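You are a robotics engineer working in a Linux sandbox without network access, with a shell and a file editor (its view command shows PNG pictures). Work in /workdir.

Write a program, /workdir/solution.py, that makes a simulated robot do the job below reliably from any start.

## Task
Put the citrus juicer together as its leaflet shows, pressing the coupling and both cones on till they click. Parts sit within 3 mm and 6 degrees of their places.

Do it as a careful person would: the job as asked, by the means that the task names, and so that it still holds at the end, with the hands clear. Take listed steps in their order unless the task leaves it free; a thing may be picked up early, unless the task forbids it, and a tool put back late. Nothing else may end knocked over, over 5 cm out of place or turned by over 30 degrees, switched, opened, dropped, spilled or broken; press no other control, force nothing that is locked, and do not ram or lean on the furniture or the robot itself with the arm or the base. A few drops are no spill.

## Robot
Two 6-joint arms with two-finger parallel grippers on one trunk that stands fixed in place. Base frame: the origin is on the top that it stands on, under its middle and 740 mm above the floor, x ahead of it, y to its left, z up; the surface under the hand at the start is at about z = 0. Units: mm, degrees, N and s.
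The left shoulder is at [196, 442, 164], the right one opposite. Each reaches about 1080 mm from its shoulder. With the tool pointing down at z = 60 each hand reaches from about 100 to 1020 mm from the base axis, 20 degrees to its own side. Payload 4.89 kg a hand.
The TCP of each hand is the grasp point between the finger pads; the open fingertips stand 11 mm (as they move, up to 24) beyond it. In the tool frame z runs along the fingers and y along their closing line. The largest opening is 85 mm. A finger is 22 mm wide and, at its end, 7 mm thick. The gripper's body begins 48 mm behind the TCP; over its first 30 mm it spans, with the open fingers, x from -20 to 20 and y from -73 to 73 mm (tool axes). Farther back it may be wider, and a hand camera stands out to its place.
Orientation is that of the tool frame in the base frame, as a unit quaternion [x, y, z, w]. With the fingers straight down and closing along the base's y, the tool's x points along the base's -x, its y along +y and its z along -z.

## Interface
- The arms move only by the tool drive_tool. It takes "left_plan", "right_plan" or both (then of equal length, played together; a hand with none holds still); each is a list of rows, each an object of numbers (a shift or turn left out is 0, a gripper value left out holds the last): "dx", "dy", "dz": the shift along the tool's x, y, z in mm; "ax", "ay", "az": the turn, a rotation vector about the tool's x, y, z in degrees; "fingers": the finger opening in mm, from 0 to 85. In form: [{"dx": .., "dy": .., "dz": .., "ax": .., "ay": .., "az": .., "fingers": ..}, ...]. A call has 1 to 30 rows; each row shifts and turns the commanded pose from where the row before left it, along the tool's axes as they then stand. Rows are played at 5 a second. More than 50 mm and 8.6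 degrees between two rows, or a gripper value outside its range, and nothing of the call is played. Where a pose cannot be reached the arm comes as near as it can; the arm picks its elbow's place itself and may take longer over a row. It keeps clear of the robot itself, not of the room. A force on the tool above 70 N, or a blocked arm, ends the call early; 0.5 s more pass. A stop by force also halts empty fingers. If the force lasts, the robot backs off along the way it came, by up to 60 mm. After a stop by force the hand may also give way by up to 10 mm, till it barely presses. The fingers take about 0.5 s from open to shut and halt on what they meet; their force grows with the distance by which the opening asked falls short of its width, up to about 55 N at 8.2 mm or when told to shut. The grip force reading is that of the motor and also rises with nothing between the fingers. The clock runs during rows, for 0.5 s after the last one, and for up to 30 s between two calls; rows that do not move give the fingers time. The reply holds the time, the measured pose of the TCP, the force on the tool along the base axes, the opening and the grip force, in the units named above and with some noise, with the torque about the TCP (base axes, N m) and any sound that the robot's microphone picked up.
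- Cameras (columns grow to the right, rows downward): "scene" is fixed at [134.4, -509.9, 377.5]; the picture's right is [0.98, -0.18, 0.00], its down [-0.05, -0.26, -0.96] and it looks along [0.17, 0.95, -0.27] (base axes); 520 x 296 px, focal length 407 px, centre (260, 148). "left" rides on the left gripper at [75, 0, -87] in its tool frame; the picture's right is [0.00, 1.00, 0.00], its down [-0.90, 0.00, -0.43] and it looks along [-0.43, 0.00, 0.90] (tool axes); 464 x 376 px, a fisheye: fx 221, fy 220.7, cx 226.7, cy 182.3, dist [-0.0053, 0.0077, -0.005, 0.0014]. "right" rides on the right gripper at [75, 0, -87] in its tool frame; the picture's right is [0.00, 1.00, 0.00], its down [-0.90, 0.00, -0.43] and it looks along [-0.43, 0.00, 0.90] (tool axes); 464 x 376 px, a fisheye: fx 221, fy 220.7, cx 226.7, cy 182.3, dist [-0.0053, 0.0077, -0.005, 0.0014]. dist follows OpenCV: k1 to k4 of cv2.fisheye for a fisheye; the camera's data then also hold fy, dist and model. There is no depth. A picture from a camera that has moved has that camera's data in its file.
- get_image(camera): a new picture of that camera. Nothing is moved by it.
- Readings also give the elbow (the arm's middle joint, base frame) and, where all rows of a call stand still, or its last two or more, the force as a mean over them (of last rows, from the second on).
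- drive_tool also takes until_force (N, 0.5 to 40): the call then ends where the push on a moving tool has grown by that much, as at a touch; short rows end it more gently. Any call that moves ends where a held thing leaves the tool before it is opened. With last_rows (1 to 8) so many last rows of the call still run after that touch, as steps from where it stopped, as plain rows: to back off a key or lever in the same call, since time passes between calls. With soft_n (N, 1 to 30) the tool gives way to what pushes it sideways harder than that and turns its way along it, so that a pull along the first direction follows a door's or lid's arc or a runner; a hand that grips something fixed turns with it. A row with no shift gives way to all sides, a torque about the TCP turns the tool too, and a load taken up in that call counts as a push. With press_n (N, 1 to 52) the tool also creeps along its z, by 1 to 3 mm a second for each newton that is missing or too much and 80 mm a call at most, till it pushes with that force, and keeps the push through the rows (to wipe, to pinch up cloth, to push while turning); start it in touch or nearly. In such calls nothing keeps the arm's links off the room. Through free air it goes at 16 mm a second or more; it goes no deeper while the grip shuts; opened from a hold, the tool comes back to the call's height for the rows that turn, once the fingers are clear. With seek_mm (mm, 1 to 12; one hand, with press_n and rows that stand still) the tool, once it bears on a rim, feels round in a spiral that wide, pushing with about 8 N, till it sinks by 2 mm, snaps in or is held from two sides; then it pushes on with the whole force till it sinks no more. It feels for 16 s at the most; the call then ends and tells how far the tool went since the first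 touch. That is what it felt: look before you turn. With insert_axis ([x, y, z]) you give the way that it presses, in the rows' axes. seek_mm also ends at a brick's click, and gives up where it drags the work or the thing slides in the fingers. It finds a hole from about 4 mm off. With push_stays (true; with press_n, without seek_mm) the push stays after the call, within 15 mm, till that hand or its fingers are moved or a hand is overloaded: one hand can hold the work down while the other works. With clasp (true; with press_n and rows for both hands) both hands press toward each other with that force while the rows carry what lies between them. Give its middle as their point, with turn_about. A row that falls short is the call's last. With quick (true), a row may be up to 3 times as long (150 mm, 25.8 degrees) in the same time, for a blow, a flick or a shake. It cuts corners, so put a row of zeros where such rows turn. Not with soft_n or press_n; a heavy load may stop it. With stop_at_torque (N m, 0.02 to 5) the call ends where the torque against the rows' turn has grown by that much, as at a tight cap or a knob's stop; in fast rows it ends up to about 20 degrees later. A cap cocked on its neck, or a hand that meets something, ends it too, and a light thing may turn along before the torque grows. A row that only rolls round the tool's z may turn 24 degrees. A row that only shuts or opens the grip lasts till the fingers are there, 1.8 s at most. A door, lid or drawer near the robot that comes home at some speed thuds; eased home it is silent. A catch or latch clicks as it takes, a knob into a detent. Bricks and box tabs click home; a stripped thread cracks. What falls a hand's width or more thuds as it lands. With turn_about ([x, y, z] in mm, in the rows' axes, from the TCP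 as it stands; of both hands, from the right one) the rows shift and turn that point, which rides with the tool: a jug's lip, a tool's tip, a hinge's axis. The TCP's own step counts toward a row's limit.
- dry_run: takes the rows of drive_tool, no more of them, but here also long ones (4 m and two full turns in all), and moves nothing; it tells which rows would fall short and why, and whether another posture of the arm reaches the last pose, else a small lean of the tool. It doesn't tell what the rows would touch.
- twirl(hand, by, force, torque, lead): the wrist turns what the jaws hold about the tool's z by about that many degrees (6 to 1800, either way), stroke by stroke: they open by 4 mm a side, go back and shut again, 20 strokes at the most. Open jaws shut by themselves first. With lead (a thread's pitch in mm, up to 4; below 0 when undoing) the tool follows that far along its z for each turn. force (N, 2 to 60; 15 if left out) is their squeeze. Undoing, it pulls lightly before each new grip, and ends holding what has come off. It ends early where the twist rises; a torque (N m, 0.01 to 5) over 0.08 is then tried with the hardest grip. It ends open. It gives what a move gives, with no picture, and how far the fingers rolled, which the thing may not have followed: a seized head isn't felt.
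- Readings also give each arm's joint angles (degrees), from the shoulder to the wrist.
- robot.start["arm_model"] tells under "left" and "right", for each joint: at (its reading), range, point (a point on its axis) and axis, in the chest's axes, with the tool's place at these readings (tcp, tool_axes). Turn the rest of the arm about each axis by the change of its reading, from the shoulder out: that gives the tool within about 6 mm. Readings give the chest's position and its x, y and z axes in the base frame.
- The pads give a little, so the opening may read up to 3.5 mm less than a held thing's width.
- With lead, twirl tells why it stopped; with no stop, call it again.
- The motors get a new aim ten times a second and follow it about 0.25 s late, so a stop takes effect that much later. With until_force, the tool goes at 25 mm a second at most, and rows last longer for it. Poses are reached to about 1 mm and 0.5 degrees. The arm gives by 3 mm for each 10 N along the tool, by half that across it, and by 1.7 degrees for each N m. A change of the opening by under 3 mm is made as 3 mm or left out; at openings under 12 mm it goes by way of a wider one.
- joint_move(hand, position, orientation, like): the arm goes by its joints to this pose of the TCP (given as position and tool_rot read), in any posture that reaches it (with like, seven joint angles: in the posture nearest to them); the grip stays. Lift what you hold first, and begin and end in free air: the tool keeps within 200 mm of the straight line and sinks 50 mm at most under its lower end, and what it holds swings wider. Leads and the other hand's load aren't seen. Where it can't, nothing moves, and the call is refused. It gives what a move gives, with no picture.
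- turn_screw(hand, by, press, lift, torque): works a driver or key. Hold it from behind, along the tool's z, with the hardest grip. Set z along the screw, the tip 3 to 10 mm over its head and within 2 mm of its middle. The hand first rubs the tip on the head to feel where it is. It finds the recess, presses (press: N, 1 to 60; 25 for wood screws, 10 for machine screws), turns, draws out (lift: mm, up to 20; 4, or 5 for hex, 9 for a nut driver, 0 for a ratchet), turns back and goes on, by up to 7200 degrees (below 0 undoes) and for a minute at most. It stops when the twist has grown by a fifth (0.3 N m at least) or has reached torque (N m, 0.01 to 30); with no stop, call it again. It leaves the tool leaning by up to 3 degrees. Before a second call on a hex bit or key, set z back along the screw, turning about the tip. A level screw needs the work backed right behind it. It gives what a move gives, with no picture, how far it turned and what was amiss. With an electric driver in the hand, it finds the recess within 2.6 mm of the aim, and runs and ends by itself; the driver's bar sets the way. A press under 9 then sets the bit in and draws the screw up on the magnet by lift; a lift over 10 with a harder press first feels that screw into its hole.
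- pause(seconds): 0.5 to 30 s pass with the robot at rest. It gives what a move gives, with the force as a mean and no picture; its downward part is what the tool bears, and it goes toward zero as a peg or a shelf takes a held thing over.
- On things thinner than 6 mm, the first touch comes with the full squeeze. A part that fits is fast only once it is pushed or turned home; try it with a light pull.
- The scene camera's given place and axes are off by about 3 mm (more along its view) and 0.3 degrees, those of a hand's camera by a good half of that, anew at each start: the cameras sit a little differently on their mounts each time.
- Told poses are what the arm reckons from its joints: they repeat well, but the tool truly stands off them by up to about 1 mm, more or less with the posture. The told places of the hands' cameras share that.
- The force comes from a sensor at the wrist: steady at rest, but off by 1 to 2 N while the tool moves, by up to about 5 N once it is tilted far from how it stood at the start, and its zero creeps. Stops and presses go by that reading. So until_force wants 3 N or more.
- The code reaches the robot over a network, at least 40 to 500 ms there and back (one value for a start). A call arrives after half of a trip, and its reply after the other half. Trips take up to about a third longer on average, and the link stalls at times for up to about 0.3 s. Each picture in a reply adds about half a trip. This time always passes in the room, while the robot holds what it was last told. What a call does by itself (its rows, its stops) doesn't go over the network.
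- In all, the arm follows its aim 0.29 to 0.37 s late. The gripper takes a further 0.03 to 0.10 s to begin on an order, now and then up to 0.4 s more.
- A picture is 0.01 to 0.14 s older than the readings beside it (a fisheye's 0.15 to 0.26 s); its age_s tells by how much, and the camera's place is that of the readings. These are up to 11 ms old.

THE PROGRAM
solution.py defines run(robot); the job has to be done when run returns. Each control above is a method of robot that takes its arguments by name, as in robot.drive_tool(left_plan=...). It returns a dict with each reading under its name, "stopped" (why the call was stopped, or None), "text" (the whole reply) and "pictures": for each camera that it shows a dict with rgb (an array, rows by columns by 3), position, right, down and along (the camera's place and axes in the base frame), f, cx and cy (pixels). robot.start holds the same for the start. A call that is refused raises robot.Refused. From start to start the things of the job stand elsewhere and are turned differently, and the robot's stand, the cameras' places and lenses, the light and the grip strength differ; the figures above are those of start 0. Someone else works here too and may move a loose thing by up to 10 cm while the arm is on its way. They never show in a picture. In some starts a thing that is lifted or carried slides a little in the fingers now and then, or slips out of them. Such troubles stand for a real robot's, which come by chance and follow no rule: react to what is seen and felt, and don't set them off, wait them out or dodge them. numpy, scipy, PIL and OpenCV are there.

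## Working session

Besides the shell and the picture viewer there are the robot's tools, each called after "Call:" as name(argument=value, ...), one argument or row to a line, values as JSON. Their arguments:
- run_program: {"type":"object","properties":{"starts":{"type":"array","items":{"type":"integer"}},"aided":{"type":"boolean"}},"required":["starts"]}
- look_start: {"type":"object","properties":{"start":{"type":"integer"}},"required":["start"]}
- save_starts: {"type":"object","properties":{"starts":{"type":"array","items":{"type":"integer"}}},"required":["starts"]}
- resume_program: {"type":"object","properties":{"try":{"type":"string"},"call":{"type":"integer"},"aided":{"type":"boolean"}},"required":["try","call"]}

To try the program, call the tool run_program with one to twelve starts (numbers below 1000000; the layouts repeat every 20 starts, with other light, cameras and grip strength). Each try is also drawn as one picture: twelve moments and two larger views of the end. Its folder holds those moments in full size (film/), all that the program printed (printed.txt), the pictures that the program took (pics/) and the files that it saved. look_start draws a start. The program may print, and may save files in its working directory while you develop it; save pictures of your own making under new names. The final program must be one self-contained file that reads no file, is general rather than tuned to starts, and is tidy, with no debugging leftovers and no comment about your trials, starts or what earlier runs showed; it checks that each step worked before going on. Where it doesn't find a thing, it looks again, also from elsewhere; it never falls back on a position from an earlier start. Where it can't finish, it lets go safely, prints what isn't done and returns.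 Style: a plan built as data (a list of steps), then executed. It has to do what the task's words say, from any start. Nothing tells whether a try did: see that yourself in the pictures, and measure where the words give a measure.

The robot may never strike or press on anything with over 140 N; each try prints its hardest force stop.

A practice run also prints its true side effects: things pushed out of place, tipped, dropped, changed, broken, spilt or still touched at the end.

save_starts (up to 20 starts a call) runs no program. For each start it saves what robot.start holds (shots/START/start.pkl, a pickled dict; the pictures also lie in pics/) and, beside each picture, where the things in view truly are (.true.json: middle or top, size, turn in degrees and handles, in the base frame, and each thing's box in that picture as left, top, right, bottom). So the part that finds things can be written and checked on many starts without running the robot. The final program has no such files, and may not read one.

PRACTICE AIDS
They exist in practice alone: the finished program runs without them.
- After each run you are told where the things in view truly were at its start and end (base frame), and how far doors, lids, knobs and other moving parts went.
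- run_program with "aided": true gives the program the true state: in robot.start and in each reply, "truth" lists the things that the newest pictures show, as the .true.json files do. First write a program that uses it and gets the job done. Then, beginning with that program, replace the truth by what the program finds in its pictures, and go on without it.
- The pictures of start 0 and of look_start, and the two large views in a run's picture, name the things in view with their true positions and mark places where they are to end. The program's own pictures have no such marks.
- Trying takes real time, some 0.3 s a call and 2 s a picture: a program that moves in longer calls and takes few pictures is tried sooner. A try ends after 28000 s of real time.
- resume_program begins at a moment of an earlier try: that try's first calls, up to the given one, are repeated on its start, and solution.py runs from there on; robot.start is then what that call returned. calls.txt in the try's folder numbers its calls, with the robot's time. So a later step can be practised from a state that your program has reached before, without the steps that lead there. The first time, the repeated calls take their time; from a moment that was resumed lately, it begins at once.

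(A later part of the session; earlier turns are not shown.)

```bash
cd /workdir && cat dev/job.py
```

```text
class Held(NamedTuple):
    hand: str
    part: Part
    grasp: Grasps


class Job(Eyes):
    def __init__(self, robot):
        super().__init__(robot)
        self.lost, self.corrections = set(), []
        self.clicks_before = 0

    def approach(self, part):
        """Brings a hand over the part until the plan and what the camera sees there agree."""
        for _ in range(6):
            if part in KEYS:
                self.orient(KEYS[part][0])
            self.orient(part)
            carry, planned = self.choose(part), self.where[part]
            tool = compose(planned, carry.grasp.tools)
            self.spread(carry.hand, carry.grasp.opening)
            self.reach(carry.hand, raised(tool, 45, 45), [tool])
            self.locate(carry.hand, part)
            still_fits = self.worth(carry.hand, part, self.where[part], carry.grasp.only(None))[0] > -np.inf
            if still_fits and part in self.oriented and max(apart(planned, self.where[part])) < 10:
                return carry
        raise Trouble(f"the {part.name} keeps moving")

    def pick(self, part):
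        hand, grasp, goal, to_seat = self.approach(part)
        way = way_in(part, self.where[part])
        self.line(hand, shifted(compose(self.where[part], grasp.tools), 45 * way))
        if not self.track(part, self.look(hand)):
            raise Trouble(f"the {part.name} has moved")
        pose = self.where[part]
        tool = compose(pose, grasp.tools)
        self.line(hand, shifted(tool, 36 * way))
        self.feel(hand, tool, 4)
        miss = (self.pose(hand)[0] - tool[0]) @ tool[1]
        if np.linalg.norm(miss) < 3:
            self.grip(hand, 0)
        if abs(self.gap(hand) - grasp.width) > 3.5:
            self.grip(hand, grasp.opening)
            self.line(hand, shifted(tool, 45 * way), 20)
            self.shift(hand, 35)
            self.forget_turn(part)
            if is_perched(part, pose):
                self.lost.add(part)
                self.give_up(hand, tool)
            self.locate(hand, part)
            if part is SPINDLE and apart(pose, self.where[part])[0] < 3:
                self.search(part, pose[0])
            elif apart(pose, self.where[part])[0] < 3:
                self.give_up(hand, tool)
            raise Trouble(f"the fingers didn't get hold of the {part.name}")
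        grasp = grasp._replace(tools=compose(grasp.tools, (miss * [1, 0, 1], np.eye(3))))
        balls = balls_of(part)
        self.loads[hand] = np.column_stack([(balls[:, :3] - grasp.tools[0]) @ grasp.tools[1], balls[:, 3]])
        self.held = Held(hand, part, grasp)
        del self.room.posts[part]
        self.shift(hand, 32, 8)
        self.shift(hand, 78, 26)
        self.check_hold()
        return goal, to_seat

    def holds(self):
        return self.gap(self.held.hand) > self.held.grasp.width - 4

    def check_hold(self):
        if not self.holds():
            raise Trouble(f"the {self.held.part.name} slipped out of the fingers")

    def let_go(self, pose):
        hand, part, grasp = self.held
        toppled, aim = is_toppled(part, self.where[part]), self.aims[hand]
        self.loads[hand], self.held = (), None
        self.note(part, pose)
        self.clues.pop(part, None)
        if toppled:
            self.lost.add(part)
        if toppled and part in (RING, BASKET):
            # From its edge a disc falls toward the hand, which has to be gone before the disc starts to roll.
            self.follow(hand, [aim, aim, *straight(aim, raised(aim, 0, 88), 45)], grasp.width + 8)
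        else:
            self.grip(hand, grasp.width + 8)
        if toppled and part in (LIME, LEMON):
            self.line(hand, raised(aim, 0, 55), 6)
        self.shift(hand, 45, 12)

    def set_down(self, rest):
        hand, part, grasp = self.held
        tool = compose(rest, grasp.tools)
        self.reach(hand, raised(tool, 110), [tool])
        self.line(hand, raised(tool, 25), 25)
        self.feel(hand, raised(tool, -4), 2)
        self.check_hold()
        self.let_go(rest)

    def put_back(self):
        """Empties the hand: sets its part down on a free place, or notes where it fell."""
        hand, part, grasp = self.held
        self.grip(hand, 0)
        pose = compose(self.pose(hand), inverse(grasp.tools))
        if not self.holds():
            self.loads[hand], self.held = (), None
            self.where[part] = pose
            self.lost.add(part)
            self.grip(hand, grasp.width + 8)
            return self.shift(hand, 50, 12)
        if self.room.from_things(pose[0][None, None], 0)[0] < 0:
            self.shift(hand, 90, 10)
        rests = [rest for spot in self.spots(part, self.where[part][0])[:60] for rest in self.resting_poses(part, spot)]
        if part is COUPLING:
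            rests += [standing(*middle_of(part, rest)[:2], yaw_of(rest)) for rest in rests]
        if part is SPINDLE:
            holder = self.where[HOLDER]
            rests = [standing(*holder[0][:2], yaw_of(holder) + yaw, HOLDER_FLOOR) for yaw in range(0, 360, 60)] + rests
        for rest in rests:
            if self.worth(hand, part, rest, grasp.only(None))[0] > -np.inf:
                return self.set_down(rest)
        raise Trouble(f"there is no place to put the {part.name} down")

    def retrieve(self, part):
        """Finds a part that has fallen: in the seat or the holder under it, or else on the bench."""
        fell = self.where[part][0]
        self.forget_turn(part)
        if part.lies:
            self.may_lie.add(part)
        if part is SPINDLE and math.dist(fell[:2], self.where[HOLDER][0][:2]) < 5:
            self.take_note(HOLDER, self.where[HOLDER])
        elif part is SPINDLE and math.dist(fell[:2], self.where[BASE][0][:2]) < 5:
            self.note(part, standing(*self.where[BASE][0][:2], yaw_of(self.where[part]), part.seat))
        else:
            self.search(part, fell)

    def push(self, hand, limit, zero, depth):
        """Presses down in short steps, giving way to the side, until something clicks or the force reaches the limit."""
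        clicks, lowest = self.clicks, self.pose(hand)[0][2] - depth
        for _ in range(int(limit / 3 + depth)):
            force = self.force(hand) - zero
            if self.clicks > clicks or force[2] > limit or self.pose(hand)[0][2] < lowest:
                break
            position, axes = self.aims[hand]
            if self.follow(hand, [(position + np.append(0.1 * force[:2], -min(limit / 4, 1.5)), axes)]):
                break
        self.follow(hand, straight(self.aims[hand], raised(self.pose(hand), 0.2), 5))

    def sink(self, tool, zero):
        """Lowers the held part until it bears on something; returns how far it is short of its seat."""
        hand, part, _ = self.held
        for may_wiggle in (part is SPINDLE, False):
            if (short := self.lower(tool)) > 1.5:
                self.push(hand, min(part.bears, 10), zero, short + 1)
            short = self.pose(hand)[0][2] - tool[0][2]
            if not may_wiggle or short < part.entered:
                return short
            self.wiggle()

    def lower(self, tool):
        hand, part, _ = self.held
        position, axes = self.aims[hand]
        self.feel(hand, (np.append(position[:2], tool[0][2] - 4), axes), min(part.bears / 4, 2.5))
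        self.check_hold()
        return self.pose(hand)[0][2] - tool[0][2]

    def wiggle(self):
        """Turns the spindle to and fro under a light push until its hexagon drops in."""
        hand, _, grasp = self.held
        start = self.pose(hand)
        spindle = compose(raised(start, -2), inverse(grasp.tools))
        for angle in (5, 10, 0, -5, -10, -16, -22, -28, -34, -20, -6, 8, 16, 22, 28, 34, 17, 0):
            pose = compose((spindle[0], rz(angle) @ spindle[1]), grasp.tools)
            if self.slack(hand, self.arms[hand].joints(*pose), self.gap(hand), skip=self.fitted)[0] > -3:
                self.line(hand, pose)
            if self.pose(hand)[0][2] < start[0][2] - 1.2:
                break

    def slide(self, tool):
        """How far the held part has slid down in the fingers, felt by touching it down on the rim beside its seat."""
        hand, part, _ = self.held
        depth = part.entry - part.seat
        self.shift(hand, depth + 2, 5)
        self.line(hand, (self.aims[hand][0] + 4 * unit(tool[1][:, 1]), tool[1]))
        return max(self.lower(tool) - depth, 0)

    def tap_about(self, tool, zero):
        """Taps the held part down at places ever farther from the aim until it goes in."""
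        hand, part, _ = self.held
        rim = self.pose(hand)[0][2]
        for count in range(part not in (RING, COVER), 45):
            level = self.pose(hand)[0][2]
            rim = level if level < rim - 12 else max(rim, level)
            above = max(rim, tool[0][2] + part.entry - part.seat) + 2
            spot = tool[0] + 0.5 * math.sqrt(count) * rz(137.5 * count)[:, 0]
            stops = [(self.aims[hand][0], above)] * 2 + [(spot, above)] * 2 + [(spot, rim + 0.5)] + [(spot, rim - 1.3)] * 2
            self.follow(hand, [(np.append(place[:2], height), tool[1]) for place, height in stops])
            self.check_hold()
            if self.pose(hand)[0][2] < rim - 0.7 and self.sink(tool, zero) < part.entered:
                break
        return self.pose(hand)[0][2] - tool[0][2]

    def insert(self, seat):
        """Puts the held part into its seat."""
        hand, part, grasp = self.held
        host = self.stand_in(BASE)
        if not self.sight(host, [hand], seat[1] @ grasp.tools[1]):
            self.search(host, self.where[host][0])
        if np.linalg.norm((self.where[host][0] - seat[0])[:2]) > 10:
            raise Trouble("the juicer has moved")
        middle = self.where[host][0][:2]
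        seat = np.append(middle + np.clip((self.where[BASE][0][:2] - middle) / 2, -0.6, 0.6), part.seat), seat[1]
        tool = compose(seat, grasp.tools)
        clear = max(done.seat + done.height for done in self.fitted) + 14 - part.seat
        self.reach(hand, raised(tool, max(clear, 70)), [tool])
        self.line(hand, raised(tool, clear), 25)
        self.settle(hand)
        self.check_hold()
        zero = self.force(hand)
        self.line(hand, raised(tool, clear - 2))
        self.feel(hand, raised(tool, part.entry - part.seat + 4), 4)
        short = self.sink(tool, zero)
        if part in (RING, COVER) and short > 3:
            tool = raised(tool, self.slide(tool))
            short = self.pose(hand)[0][2] - tool[0][2]
        if short > part.entered:
            short = self.tap_about(tool, zero)
        if part.click_at and self.clicks == self.clicks_before and short < part.entered:
            self.push(hand, part.bears, zero, short + 6)
        if not -3.5 < short < (part.entered if part.click_at else min(part.entered, 7.5 if part in (SPINDLE, PITCHER) else 4)):
            self.line(hand, raised(self.pose(hand), clear + 20 - short), 10)
            raise Trouble(f"the {part.name} didn't go in")
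        self.let_go((seat[0], compose(self.pose(hand), inverse(grasp.tools))[1] if part is SPINDLE else seat[1]))

    def press_home(self, part):
        """Presses on the part's top with the fingertips until it clicks."""
        gap, height = part.click_at
        hand, tool = self.best_tool(part, upright_grasps((0, 0, height), range(0, 360, 15), part.leans, gap, False))
        tool = compose(self.where[part], tool)
        self.spread(hand, gap)
        self.reach(hand, raised(tool, 45), [tool])
        self.settle(hand)
        zero, clicks = self.force(hand), self.clicks
        self.line(hand, raised(tool, 18))
        self.feel(hand, raised(tool, -4), 2.5)
        self.push(hand, 55, zero, 12)
        self.grip(hand, gap + 10)
        self.shift(hand, 45)
        if self.clicks == clicks:
            raise Trouble(f"the {part.name} didn't click")

    def twist(self, part):
        """By how much a seated part has to be turned to agree with the part that sets its turn."""
        return wrap(yaw_of(self.where[KEYS[part][0]]) - yaw_of(self.where[part]))

    def straighten(self, part, play):
        """Turns a seated part toward its place, with its handle or tab between the open fingers."""
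        def turns():
            angle = np.clip(self.twist(part), -25, 25)
            return [*np.linspace(0, angle + math.copysign(math.degrees(play / radius), angle), 12), angle]

        radius, height, width = LEVERS[part]
        forks = upright_grasps((radius, 0, height), (0, 180), (0, 10, 20, 30, 40), width + 9, False)
        hand, fork = self.best_tool(part, forks, turns()[::11])
        self.spread(hand, forks.width)
        self.reach(hand, raised(compose(self.where[part], fork), 60), [compose(self.where[part], fork)])
        self.track(part, self.look(hand))
        position, axes = self.where[part]
        arc = [compose((position, axes @ rz(angle)), fork) for angle in turns()]
        self.line(hand, raised(arc[0], 30))
        if not self.feel(hand, arc[0], 4) and not self.follow(hand, arc[1:], until_force=8):
            self.note(part, (position, axes @ rz(turns()[-1])))
        self.shift(hand, 60, 15)

    def check_seat(self, part):
        """Looks whether the part sits in the juicer; one that is a little off is set anew."""
        seat = self.where[part]
        view = self.sight(part)
        if view is None:
            self.lost.add(part)
        if view is None or not is_seated(part, self.where[part]):
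            raise Trouble(f"the {part.name} isn't in its seat")
        distance, angle = apart(seat, self.where[part])
        if not part.click_at and max(distance - 3.5, angle - 5) > 1.5 * self.corrections.count(part):
            self.corrections.append(part)
            raise Trouble(f"the {part.name} sits askew")

    def persist(self, attempt, part=None):
        """Repeats an attempt till it reports success; after a mishap the hand is emptied and the part found again."""
        for _ in range(16):
            try:
                if self.held:
                    self.put_back()
                if part in self.lost:
                    self.retrieve(part)
                    self.lost.remove(part)
                if attempt(part):
                    self.dead_ends, self.room.berth = {hand: [] for hand in HANDS}, BERTH
                    return
            except Trouble as trouble:
                print(f"Trying again: {trouble}.")
        raise Trouble("all tries have failed")

    def try_to_move(self, part):
        self.set_down(self.pick(part)[0])
        return True

    def make_way(self, part):
        """Moves loose parts away from one that they hem in; where that isn't enough, the hand may pass closer by things."""
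        self.keep_free = [self.where[part][0]]
        while not self.picks(part) and (other := self.neighbour(part)):
            self.persist(self.try_to_move, other)
        self.keep_free = []
        if not self.picks(part):
            self.room.berth = 0.0

    def try_to_bring(self, part):
        if self.ahead(part).picks(part):
            return True
        self.make_way(part)
        if not self.picks(part):
            return True
        self.try_to_move(part)
        return False

    def try_to_fit(self, part):
        def clicked():
            return part.click_at and self.clicks > self.clicks_before and is_seated(part, self.where[part])

        if not clicked():
            self.make_way(part)
            goal, to_seat = self.pick(part)
            if not to_seat:
                self.set_down(goal)
                return False
            self.clicks_before = self.clicks
            self.insert(goal)
        if part.click_at and not clicked():
            self.press_home(part)
        self.check_seat(part)
        return True

    def try_to_rise(self, _):
        for hand in HANDS:
            if self.pose(hand)[0][2] < 260:
                self.travel(hand, raised(self.pose(hand), 260 - self.pose(hand)[0][2]))
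        return True

    def gather(self):
        """Moves the parts that the growing juicer would cut off from the arms."""
        self.orient(BASE)
        for part in BULKY:
            self.persist(self.try_to_bring, part)

    def fit(self, part):
        self.clicks_before = self.clicks
        self.persist(self.try_to_fit, part)
        self.fitted.append(part)
        if part is COUPLING:
            self.forget_turn(part)

    def align(self, part):
        """Measures how a seated part is turned and corrects it; where that fails, it says so and lets the job go on."""
        for attempt in range(10):
            try:
                self.orient_anew(part)
                self.orient(KEYS[part][0])
                if abs(self.twist(part)) < 3 + 0.2 * attempt:
                    return
                self.straighten(part, 4.5 + min(0.7 * attempt, 2))
            except Trouble as trouble:
                print(f"Trying again: {trouble}.")
                if part is self.fitted[-1] and attempt in (1, 5):
                    self.fit(self.fitted.pop())
        print(f"Not done: the {part.name} is still turned by {abs(self.twist(part)):.0f} degrees.")

    def stand_clear(self):
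        self.persist(self.try_to_rise)


PLAN = [
    ("find the parts", Job.survey),
    ("bring the parts within reach", Job.gather),
    ("press the drive coupling onto the motor base", Job.fit, COUPLING),
    ("put the drive spindle into the coupling", Job.fit, SPINDLE),
    ("set the juice pitcher on the base", Job.fit, PITCHER),
    ("turn the pitcher's handle to its side of the base", Job.align, PITCHER),
    ("hang the pulp basket into the pitcher", Job.fit, BASKET),
    ("see that the handle has stayed there", Job.align, PITCHER),
    ("lay the pulp control ring into the basket", Job.fit, RING),
    ("turn the ring's tab toward the handle", Job.align, RING),
    ("press the lime cone onto the spindle", Job.fit, LIME),
    ("press the lemon cone onto the lime cone", Job.fit, LEMON),
    ("check the handle once more", Job.align, PITCHER),
    ("check the tab once more", Job.align, RING),
    ("put the dust cover on", Job.fit, COVER),
]


def run(robot):
    job = Job(robot)
    left = list(PLAN)
    try:
        while left:
            _, step, *arguments = left[0]
            step(job, *arguments)
            left.pop(0)
    except (Trouble, robot.Refused) as trouble:
        print(f"Stopped: {trouble}.")
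    try:
        job.stand_clear()
    except (Trouble, robot.Refused) as trouble:
        print(f"The hands aren't clear: {trouble}.")
    for words, *_ in left:
        print(f"Not done: {words}.")
```

```bash
cd /workdir && cat dev/eyes.py
```

```text
STATIONS = (("right", -280), ("right", -100), *(("left", y) for y in (80, 250, 420, 590, 760, 880)))


def body_of(part, pose):
    return placed(pose, np.vstack([body for body, _ in LOOKS[part].outlines]))


def refine(part, views, pose, shift, swing):
    """The part's pose on its level that fits the views best, and its match."""
    spans = np.column_stack([shift * pose[1][:2], np.zeros((2, 3))])
    if part is HOLDER or is_lying(pose):
        spans = np.vstack([spans, [0, 0, 0, *(swing * pose[1][2])]])
    outlines = UNDERSIDE if part is BASKET and is_toppled(part, pose) else LOOKS[part].outlines
    return fit(views, outlines, pose, spans, part.height / 2 * UP)


def refine_freely(part, views, pose, random):
    """The same at any height and slant, found in ever smaller random steps and at first on blurred views."""
    swing = 57 / max(part.radius, part.height / 2)
    for size in np.geomspace(10, 0.4, 14):
        steps = random.normal(0, size, (500, 6)) * [1, 1, 1, swing, swing, 0]
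        steps[0] = 0
        shown = [view.blurred if size > 2.5 else view for view in views]
        pose, score = best_step(shown, LOOKS[part].outlines, pose, steps, LOOKS[part].spot[2] * UP)
    return untwisted(pose), score


def basket_poses(states):
    """Poses from rows of numbers: x and y of the basket's middle, its gap to the bench, and its tilt about x and y."""
    axes = turn(np.column_stack([states[:, 3:], np.zeros(len(states))]))
    slant = np.hypot(axes[:, 0, 2], axes[:, 1, 2])
    lowest = np.min([(height - 13) * axes[:, 2, 2] - radius * slant for radius, height, *_ in BASKET_EDGES], axis=0)
    return np.column_stack([states[:, :2], np.abs(states[:, 2]) - lowest]) - 13 * axes[..., 2], axes


def guesses(part, x, y, level, may_lie):
    upright = {HOLDER: (0, 60, 120), SPINDLE: ()}.get(part, (0,))
    fallen = range(0, 180 if part is COUPLING else 360, 60) if may_lie and not level else ()
    return [*(standing(x, y, yaw, level) for yaw in upright), *(lying(part, x, y, yaw) for yaw in fallen)]


class Eyes(Planner):
    def __init__(self, robot):
        super().__init__(robot)
        self.held = None
        self.latest, self.mounts = {}, {}
        self.clues, self.ruled_out = {}, {}
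        self.oriented = set()
        self.may_lie = {COUPLING, SPINDLE}

    def calibrate(self, hand, picture, tool):
        """Finds where the camera truly sits on the gripper from how the open fingers show in its picture."""
        told = (picture["position"] - tool[0]) @ tool[1]
        pads, score = fit([View(picture, tool, told)], PADS, tool, np.eye(3, 6) * 7)
        self.mounts[hand] = told - (score > 0.45) * (pads[0] - tool[0]) @ tool[1]

    def viewfinder(self, hand):
        """The hand's latest view, less what its fingers and its load hide."""
        view = View(*self.latest[hand], self.mounts[hand])
        for body in finger_bodies(self.gap(hand)):
            view.hide(placed(view.tool, body))
        if self.held and self.held.hand == hand and self.held.part is not PITCHER:
            pose = compose(view.tool, inverse(self.held.grasp.tools))
            view.hide(1.06 * (body_of(self.held.part, pose) - pose[0]) + pose[0])
        return view

    def look(self, hand):
        self.settle(hand)
        self.latest[hand] = self.listen(self.robot.get_image(camera=hand))["pictures"][hand], self.pose(hand)
        if hand not in self.mounts:
            self.calibrate(hand, *self.latest[hand])
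        view = self.viewfinder(hand)
        centres, radii = joined([*self.shape(hand)[:5], *self.shape(self.other(hand)), (MAST[None, :, :3], MAST[:, 3])])
        view.hide_balls(centres[0], radii)
        return view

    def vantages(self, hand, points, toward, distances, axes, count=3000):
        """Tool poses from which the hand's camera sees the points from about that side, each with a price."""
        middle, ways = points.mean(axis=0), unit(toward + self.random.normal(0, 0.3, (count, 3)))
        distance = self.random.uniform(*distances, count)
        if axes is None:
            spin, lean = self.random.uniform((0, -45), (360, 45), (count, 2)).T
            axes = turn(spin[:, None] * UP) @ turn(lean[:, None] * [0, 1, 0]) @ DOWN
        axes = np.broadcast_to(axes, (count, 3, 3))
        tools = middle + distance[:, None] * ways - axes @ self.mounts[hand], axes
        view = self.viewfinder(hand)
        in_view = placed(view.tool, (points[::len(points) // 24 + 1] - tools[0][:, None]) @ axes)
        aside = np.linalg.norm(view.project(in_view.mean(axis=1)) - view.centre, axis=-1)
        shown = view.sees(in_view).mean(axis=-1)
        joints = self.arms[hand].joints(*tools)
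        prices = (30 * (1 - shown) + aside / 60 + distance / 25 + np.degrees(np.arccos(np.minimum(ways @ toward, 1))) / 4
                  + np.abs(joints - self.joints(hand)) @ [1, 1, 1, 0.5, 0.5, 0.3] / 50)
        if self.held:
            below = placed(tools, self.loads[hand][:, :3]) * [1, 1, 0]
            prices += 5 * (self.room.from_things(below, self.loads[hand][:, 3]) < 0)
        fair = np.flatnonzero((shown > 0.6) & np.isfinite(prices) & self.open_to(hand, joints))
        sightlines = middle + np.linspace(25, 150, 12)[:, None] * ways[fair, None]
        clear, height = self.margins(hand, joints[fair], self.gap(hand), self.loads[hand], partner=False)
        open_view = self.room.from_things(sightlines, 0, self.room.things_at(middle)) > 0
        fair = fair[(clear > 8) & (height > HEADROOM - 20) & open_view]
        return [(prices[i], hand, pick_out(tools, i)) for i in fair]

    def inspect(self, points, toward, distances, hands=HANDS, axes=None):
        """A view of the points from about that side, or None where no hand gets there."""
        options = [option for hand in hands if hand in self.mounts for option in self.vantages(hand, points, unit(toward), distances, axes)]
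        for _, hand, tool in sorted(options, key=lambda option: option[0])[:4]:
            if self.travel(hand, tool):
                return self.look(hand)
        return None

    def survey(self):
        """Looks along the bench for the wall, the leaflet and the parts."""
        for hand in HANDS:
            self.line(hand, (np.maximum(self.pose(hand)[0], [-np.inf, -np.inf, 340]), DOWN), fingers=85)
        self.room.wall = max(self.room.wall, self.pose("left")[0][1] + 130)
        views = []
        for hand, y in STATIONS:
            station = np.array([370.0, y, 330]), ry(12) @ DOWN
            if self.slack(hand, self.arms[hand].joints(*station), 85, partner=False)[0] >= 0 and self.travel(hand, station):
                views.append(self.look(hand))
                edge, score = bench_edge(views)
                self.room.wall = edge + 10 if score > 0.3 else max(self.room.wall, y + 330)
        front, middle, score = leaflet_place(views, self.room.wall - 10)
        if score < 0.5:
            raise Trouble("the leaflet isn't to be seen")
        self.room.leaflet, self.room.right_end = (front, middle), self.room.wall - 960
        for part in [part for part in LOOKS if part is not SPINDLE and not self.find(part, views)]:
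            self.search(part, np.array([350, middle, 0]))

    def take_note(self, part, pose):
        """Notes a measured pose; what stands in or on the part goes with it."""
        if part in self.fitted and part in self.where and np.linalg.norm(pose[0] - self.where[part][0]) > 6:
            for other in self.fitted:
                if other is not part:
                    self.note(other, (np.append(pose[0][:2], other.seat), self.where[other][1]))
                self.forget_turn(other)
        self.note(part, pose)
        if part is HOLDER:
            self.note(SPINDLE, raised(pose, HOLDER_FLOOR))

    def forget_turn(self, part):
        self.oriented.discard(part)
        self.clues.pop(part, None)
        self.ruled_out.pop(part, None)

    def track(self, part, view):
        """Measures the part near its noted place; tells whether it is there."""
        shown = self.stand_in(part)
        if shown is BASKET and is_perched(shown, self.where[shown]):
            return True
        pose, score = refine(shown, [view], self.where[shown], 8, 12)
        if score > LOOKS[shown].enough:
            if shown in self.fitted and view.sees(body_of(shown, pose)).mean() < 0.5:
                pose = self.where[shown]
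            if unit(view.camera[0] - raised(pose, shown.height)[0])[2] > 0.6:
                self.take_note(shown, pose)
            if shown is not part:
                view.hide(body_of(shown, pose))
            self.weigh(part, [view], np.append(pose[0][:2], self.where[part][0][2]))
        return score > LOOKS[shown].enough

    def witnesses(self, part, place, views):
        """The nearest views that would show the part at the place, if it could be there at all."""
        others = self.fitted if part in self.fitted else (part, SPINDLE)
        margin, steep = (6, 0.7) if part is SPINDLE else (-4, 0)

        def shows(view):
            sightline = np.vstack([place, np.linspace(place + LOOKS[part].spot[2] * UP, view.camera[0], 40)])[None]
            return (view.sees(place[None])[0] and unit(view.camera[0] - place)[2] > steep
                    and min(self.room.from_things(sightline, margin, others), self.room.from_fixtures(sightline, margin)) > 0)

        if any(math.dist(foot[:2], place[:2]) < 110 for foot in (UP, *(arm.root for arm in self.arms.values()))):
            return []
        return sorted(filter(shows, views), key=lambda view: math.dist(view.camera[0], place))[:3]

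    def find(self, part, views):
        """Seeks the part all over the views; tells whether it was found."""
        level = part.seat if part in self.fitted else 0.0
        xs, ys = np.arange(40, 625, CELL), np.arange(self.room.wall - 945, self.room.wall - 20, CELL)
        leads = [(strength, place, near) for strength, place in sightings(views, LOOKS[part].spot, xs, ys, level)
                 if (near := self.witnesses(part, place, views))]
        found = []
        for strength, place, near in leads[:5]:
            fits = [refine(part, near, guess, 8, 35) for guess in guesses(part, *place[:2], level, part in self.may_lie)]
            found += [(score + 0.2 * strength, pose, near) for pose, score in fits if score > LOOKS[part].enough]
        if found:
            _, pose, near = max(found, key=lambda entry: entry[0])
            self.forget_turn(part)
            self.take_note(part, pose)
            self.weigh(part, near, pose[0])
        return bool(found)

    def search(self, part, near):
        """Looks for a part that has gone astray, from near where it was lost outward."""
        places = box((230, 430), np.arange(self.room.wall - 150, self.room.right_end + 50, -170), [0])
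        may_perch = near[2] > 50 and part not in (*self.fitted, SPINDLE) and math.dist(near[:2], self.where[BASE][0][:2]) < 130
        if may_perch and self.find_perched(part):
            return
        for place in [near * [1, 1, 0], *sorted(places, key=lambda place: np.linalg.norm(place - near))]:
            if part is BASKET and part in self.may_lie and part not in self.fitted:
                self.room.posts[part] = [(*place[:2], 130, 130)]
                found = self.place_basket(self.look_round(place + circle(100, 40), (240, 320)), place, 150)
            else:
                view = self.inspect(place + circle(80, 0), UP, (250, 340))
                found = view and self.find(part, [view])
            if found and (not self.needs_examining(part) or self.examine(part)):
                return
        raise Trouble(f"the {part.name} isn't to be seen")

    def look_round(self, points, distances, toward=UP):
        return [view for side in (0, 120, 240) if (view := self.inspect(points, toward + 0.45 * rz(side)[:, 0], distances))]

    def place_basket(self, views, place, span):
        """Notes the likeliest way for a fallen basket to lie near the place; tells whether any is likely."""
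        def rate(states, edges, blur):
            poses = basket_poses(states)
            taken = self.room.from_things(placed(poses, 13 * UP[None]), 0, {BASKET}) < -10
            return basket_match(views, poses, edges, blur) - np.abs(states[:, 2]) / 1000 - taken

        if len(views) < 2:
            return False
        count, draw = 1000 * span, self.random.uniform
        tilts = np.degrees(np.arccos(draw(-0.05, 1, count)))
        tilts[:count // 20], tilts[-count // 10:] = 0, 180 - tilts[-count // 10:] / 4
        states = np.column_stack([place[:2] + draw(-span, span, (count, 2)), np.maximum(draw(-40, 25, count), 0),
                                  tilts[:, None] * unit(self.random.normal(size=(count, 2)))])
        scores = np.concatenate([rate(batch, BASKET_EDGES[:2], 4) for batch in np.split(states, span // 5)])
        for size, kept in ((5, 400), (4, 200), (3, 100), (2, 60), (1.5, 40), (1, 20), (0.6, 10)):
            tries = states[np.argsort(-scores)[:kept]] + self.random.normal(0, size, (60, kept, 5)) * (np.arange(60) > 0)[:, None, None]
            scores = rate(tries.reshape(-1, 5), BASKET_EDGES, max(0.7 * size, 1)).reshape(60, kept)
            states, scores = tries[scores.argmax(axis=0), np.arange(kept)], scores.max(axis=0)
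        pose = untwisted(pick_out(basket_poses(states), scores.argmax()))
        if not is_perched(BASKET, pose):
            flat = lying(BASKET, *pose[0][:2], 0) if is_toppled(BASKET, pose) else standing(*pose[0][:2])
            pose = refine(BASKET, views, flat, 3, 0)[0]
        self.note(BASKET, pose)
        return scores.max() > 0.12

    def find_perched(self, part):
        """Seeks the part in and on the juicer; tells whether it was found."""
        x, y, _ = self.where[BASE][0]
        seat, span = standing(x, y, 0, part.seat), np.arange(-120, 120, CELL)
        self.room.posts[part] = [(x, y, BASE.radius + part.radius, part.entry + part.height + 25)]
        views = self.look_round(seat[0] + circle(65, 15), (170, 240))
        if len(views) < 2:
            return False
        leads = [lead for rise in (0, 15, 30) for lead in sightings(views, LOOKS[part].spot, x + span, y + span, part.seat + rise)]
        poses = [standing(*place[:2], 0, place[2]) for place in seat[0] + circle(22, 20, 8)]
        for _, place in sorted(leads, key=lambda lead: -lead[0])[:2]:
            poses += [raised(guess, place[2]) for guess in guesses(part, *place[:2], 0, part in (COUPLING, LIME, LEMON))]
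        fits = [refine_freely(part, views, pose, self.random) for pose in poses]
        fits = [(pose, score - 0.1) for pose, score in fits if is_perched(part, pose)]
        pose, score = max([refine(part, views, seat, 3, 0), *fits], key=lambda entry: entry[1])
        if score > LOOKS[part].enough:
            self.forget_turn(part)
            self.note(part, pose)
            self.weigh(part, views, pose[0])
        return score > LOOKS[part].enough

    def needs_examining(self, part):
        on_bench = self.where[part][0][2] < (85 if part is BASKET else 50)
        return part in self.may_lie - {COUPLING} and self.stand_in(part) is part and on_bench

    def examine(self, part):
        """Looks at a fallen part from three sides to see how it has come to rest; tells whether it is there."""
        pose = self.where[part]
        if part is BASKET:
            views = self.look_round(placed(pose, circle(55, 13)), (190, 260), unit(way_in(part, pose) + 0.7 * UP))
            found = self.place_basket(views, middle_of(part, pose), 25) and any(shows_slots(view, self.where[part]) for view in views)
        else:
            views = self.look_round(middle_of(part, pose) + circle(30, 0), (140, 200))
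            found = len(views) > 1 and self.find(part, views)
        if found and (is_lying(self.where[part]) or not LOOKS[part].marks):
            self.oriented.add(part)
        return found

    def stand_in(self, part):
        """What the part is measured by: the bright spindle hardly shows when it stands, and the basket hides what is below."""
        if part is SPINDLE and not is_lying(self.where[part]):
            return HOLDER if self.where[part][0][2] < HOLDER.height else BASE
        return BASKET if part in (BASE, PITCHER) and BASKET in self.fitted else part

    def sight(self, part, hands=HANDS, axes=None):
        """Measures the part from above its noted place; returns the view that showed it."""
        part = self.stand_in(part)
        for _ in range(3):
            view = self.inspect(body_of(part, self.where[part]), UP, (170, 290), hands, axes)
            if view and (self.track(part, view) or self.find(part, [view])):
                return view
        return None

    def locate(self, hand, part):
        """Measures the part from where the hand stands; where it isn't to be seen, it is sought."""
        part = self.stand_in(part)
        view = self.look(hand)
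        if not self.track(part, view) and not self.find(part, [view]):
            self.search(part, self.where[part][0])

    def weigh(self, part, views, position):
        """Adds what the views show of the part's turn to the earlier clues."""
        if not LOOKS[part].marks or is_lying(self.where[part]) or part is BASE and part in self.oriented:
            return
        slant = self.where[part][1] @ rz(-yaw_of(self.where[part]))
        news = sum(lettering(view, position) if part is BASE else bearings(view, LOOKS[part].marks, position, slant) for view in views)
        total, count = self.clues[part] = news + 0.7 * self.clues.get(part, 0)
        score = total / (count + 20) - self.ruled_out.get(part, 0)
        best = score.argmax()
        rivals = score[np.abs(wrap(YAWS - YAWS[best])) > (70 if part is BASE else 14)]
        sure = score[best] - rivals.max(initial=0) > 0.08 and count[best] > 30
        if sure or part not in self.oriented:
            before, at, after = score[[best - 1, best, (best + 1) % len(YAWS)]]
            self.note(part, (self.where[part][0], slant @ rz(YAWS[best] + (after - before) / (2 * at - before - after + 1e-6))))
        if sure:
            self.oriented.add(part)

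    def orient(self, part):
        """Looks at the part from more sides to see how it is turned."""
        if part not in self.oriented and self.needs_examining(part) and not self.examine(part):
            self.search(part, self.where[part][0])
        doubt = -0.02 * np.cos(np.radians(YAWS - yaw_of(self.where[part])))
        for attempt in range(7):
            if part in self.oriented:
                break
            if part is COUPLING:
                self.read_coupling(attempt)
            elif LOOKS[part].marks:
                total, count = self.clues.get(part, np.zeros((2, len(YAWS))))
                hope = (total - 0.15 * count) / (count + 20) - doubt
                yaw = YAWS[(hope + ndimage.uniform_filter1d(hope, 45, mode="wrap") / 10).argmax()]
                doubt += 0.1 * (np.abs(wrap(YAWS - yaw)) < 30)
                self.read_marks(part, yaw, 0)
        self.oriented.add(part)

    def read_marks(self, part, yaw, aside):
        """Looks at where the part's marks are if it is turned by yaw."""
        pose = self.where[part][0], rz(yaw)
        view = self.inspect(placed(pose, LOOKS[part].marks[0][0]), rz(yaw + aside) @ LOOKS[part].facing, (170, 280))
        if view and not self.track(part, view) and not self.sight(part):
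            self.search(self.stand_in(part), pose[0])

    def orient_anew(self, part):
        """Measures again how a seated part is turned, knowing that it can't have turned far."""
        self.orient(part)
        known = self.where[part]
        self.forget_turn(part)
        self.ruled_out[part] = np.abs(wrap(YAWS - yaw_of(known))) > 45
        for aside in (0, 45, -80, 20, -110):
            self.read_marks(part, yaw_of(known), aside)
            if part in self.oriented or part not in self.ruled_out:
                return self.orient(part)
        self.note(part, (self.where[part][0], known[1]))
        self.oriented.add(part)

    def read_coupling(self, attempt):
        """Looks into an end of the coupling to tell the hexagon socket from the round bore."""
        pose = self.where[COUPLING]
        if pose[1][2, 2] < -0.5 or is_lying(pose) and attempt % 2:
            pose = compose(pose, end_for_end(COUPLING))
        view = self.inspect(placed(pose, circle(12, 30)), pose[1][:, 2] + 0.6 * UP, (135, 210))
        if view is None:
            return
        seen, score = fit([view], LOOKS[COUPLING].outlines, pose, np.eye(2, 6) * 5)
        (socket, wide), (_, narrow) = (fit([view], hole, seen, np.eye(2, 6) * 1.5) for hole in (SOCKET, BORE))
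        if score < 0.4:
            if not self.sight(COUPLING):
                self.search(COUPLING, pose[0])
        elif abs(wide - narrow) > 0.08:
            pose = pose if is_lying(pose) else (pose[0], pose[1] @ rz(socket_turn(view, socket)))
            self.note(COUPLING, pose if wide > narrow or COUPLING in self.fitted else compose(pose, end_for_end(COUPLING)))
            self.oriented.add(COUPLING)
```

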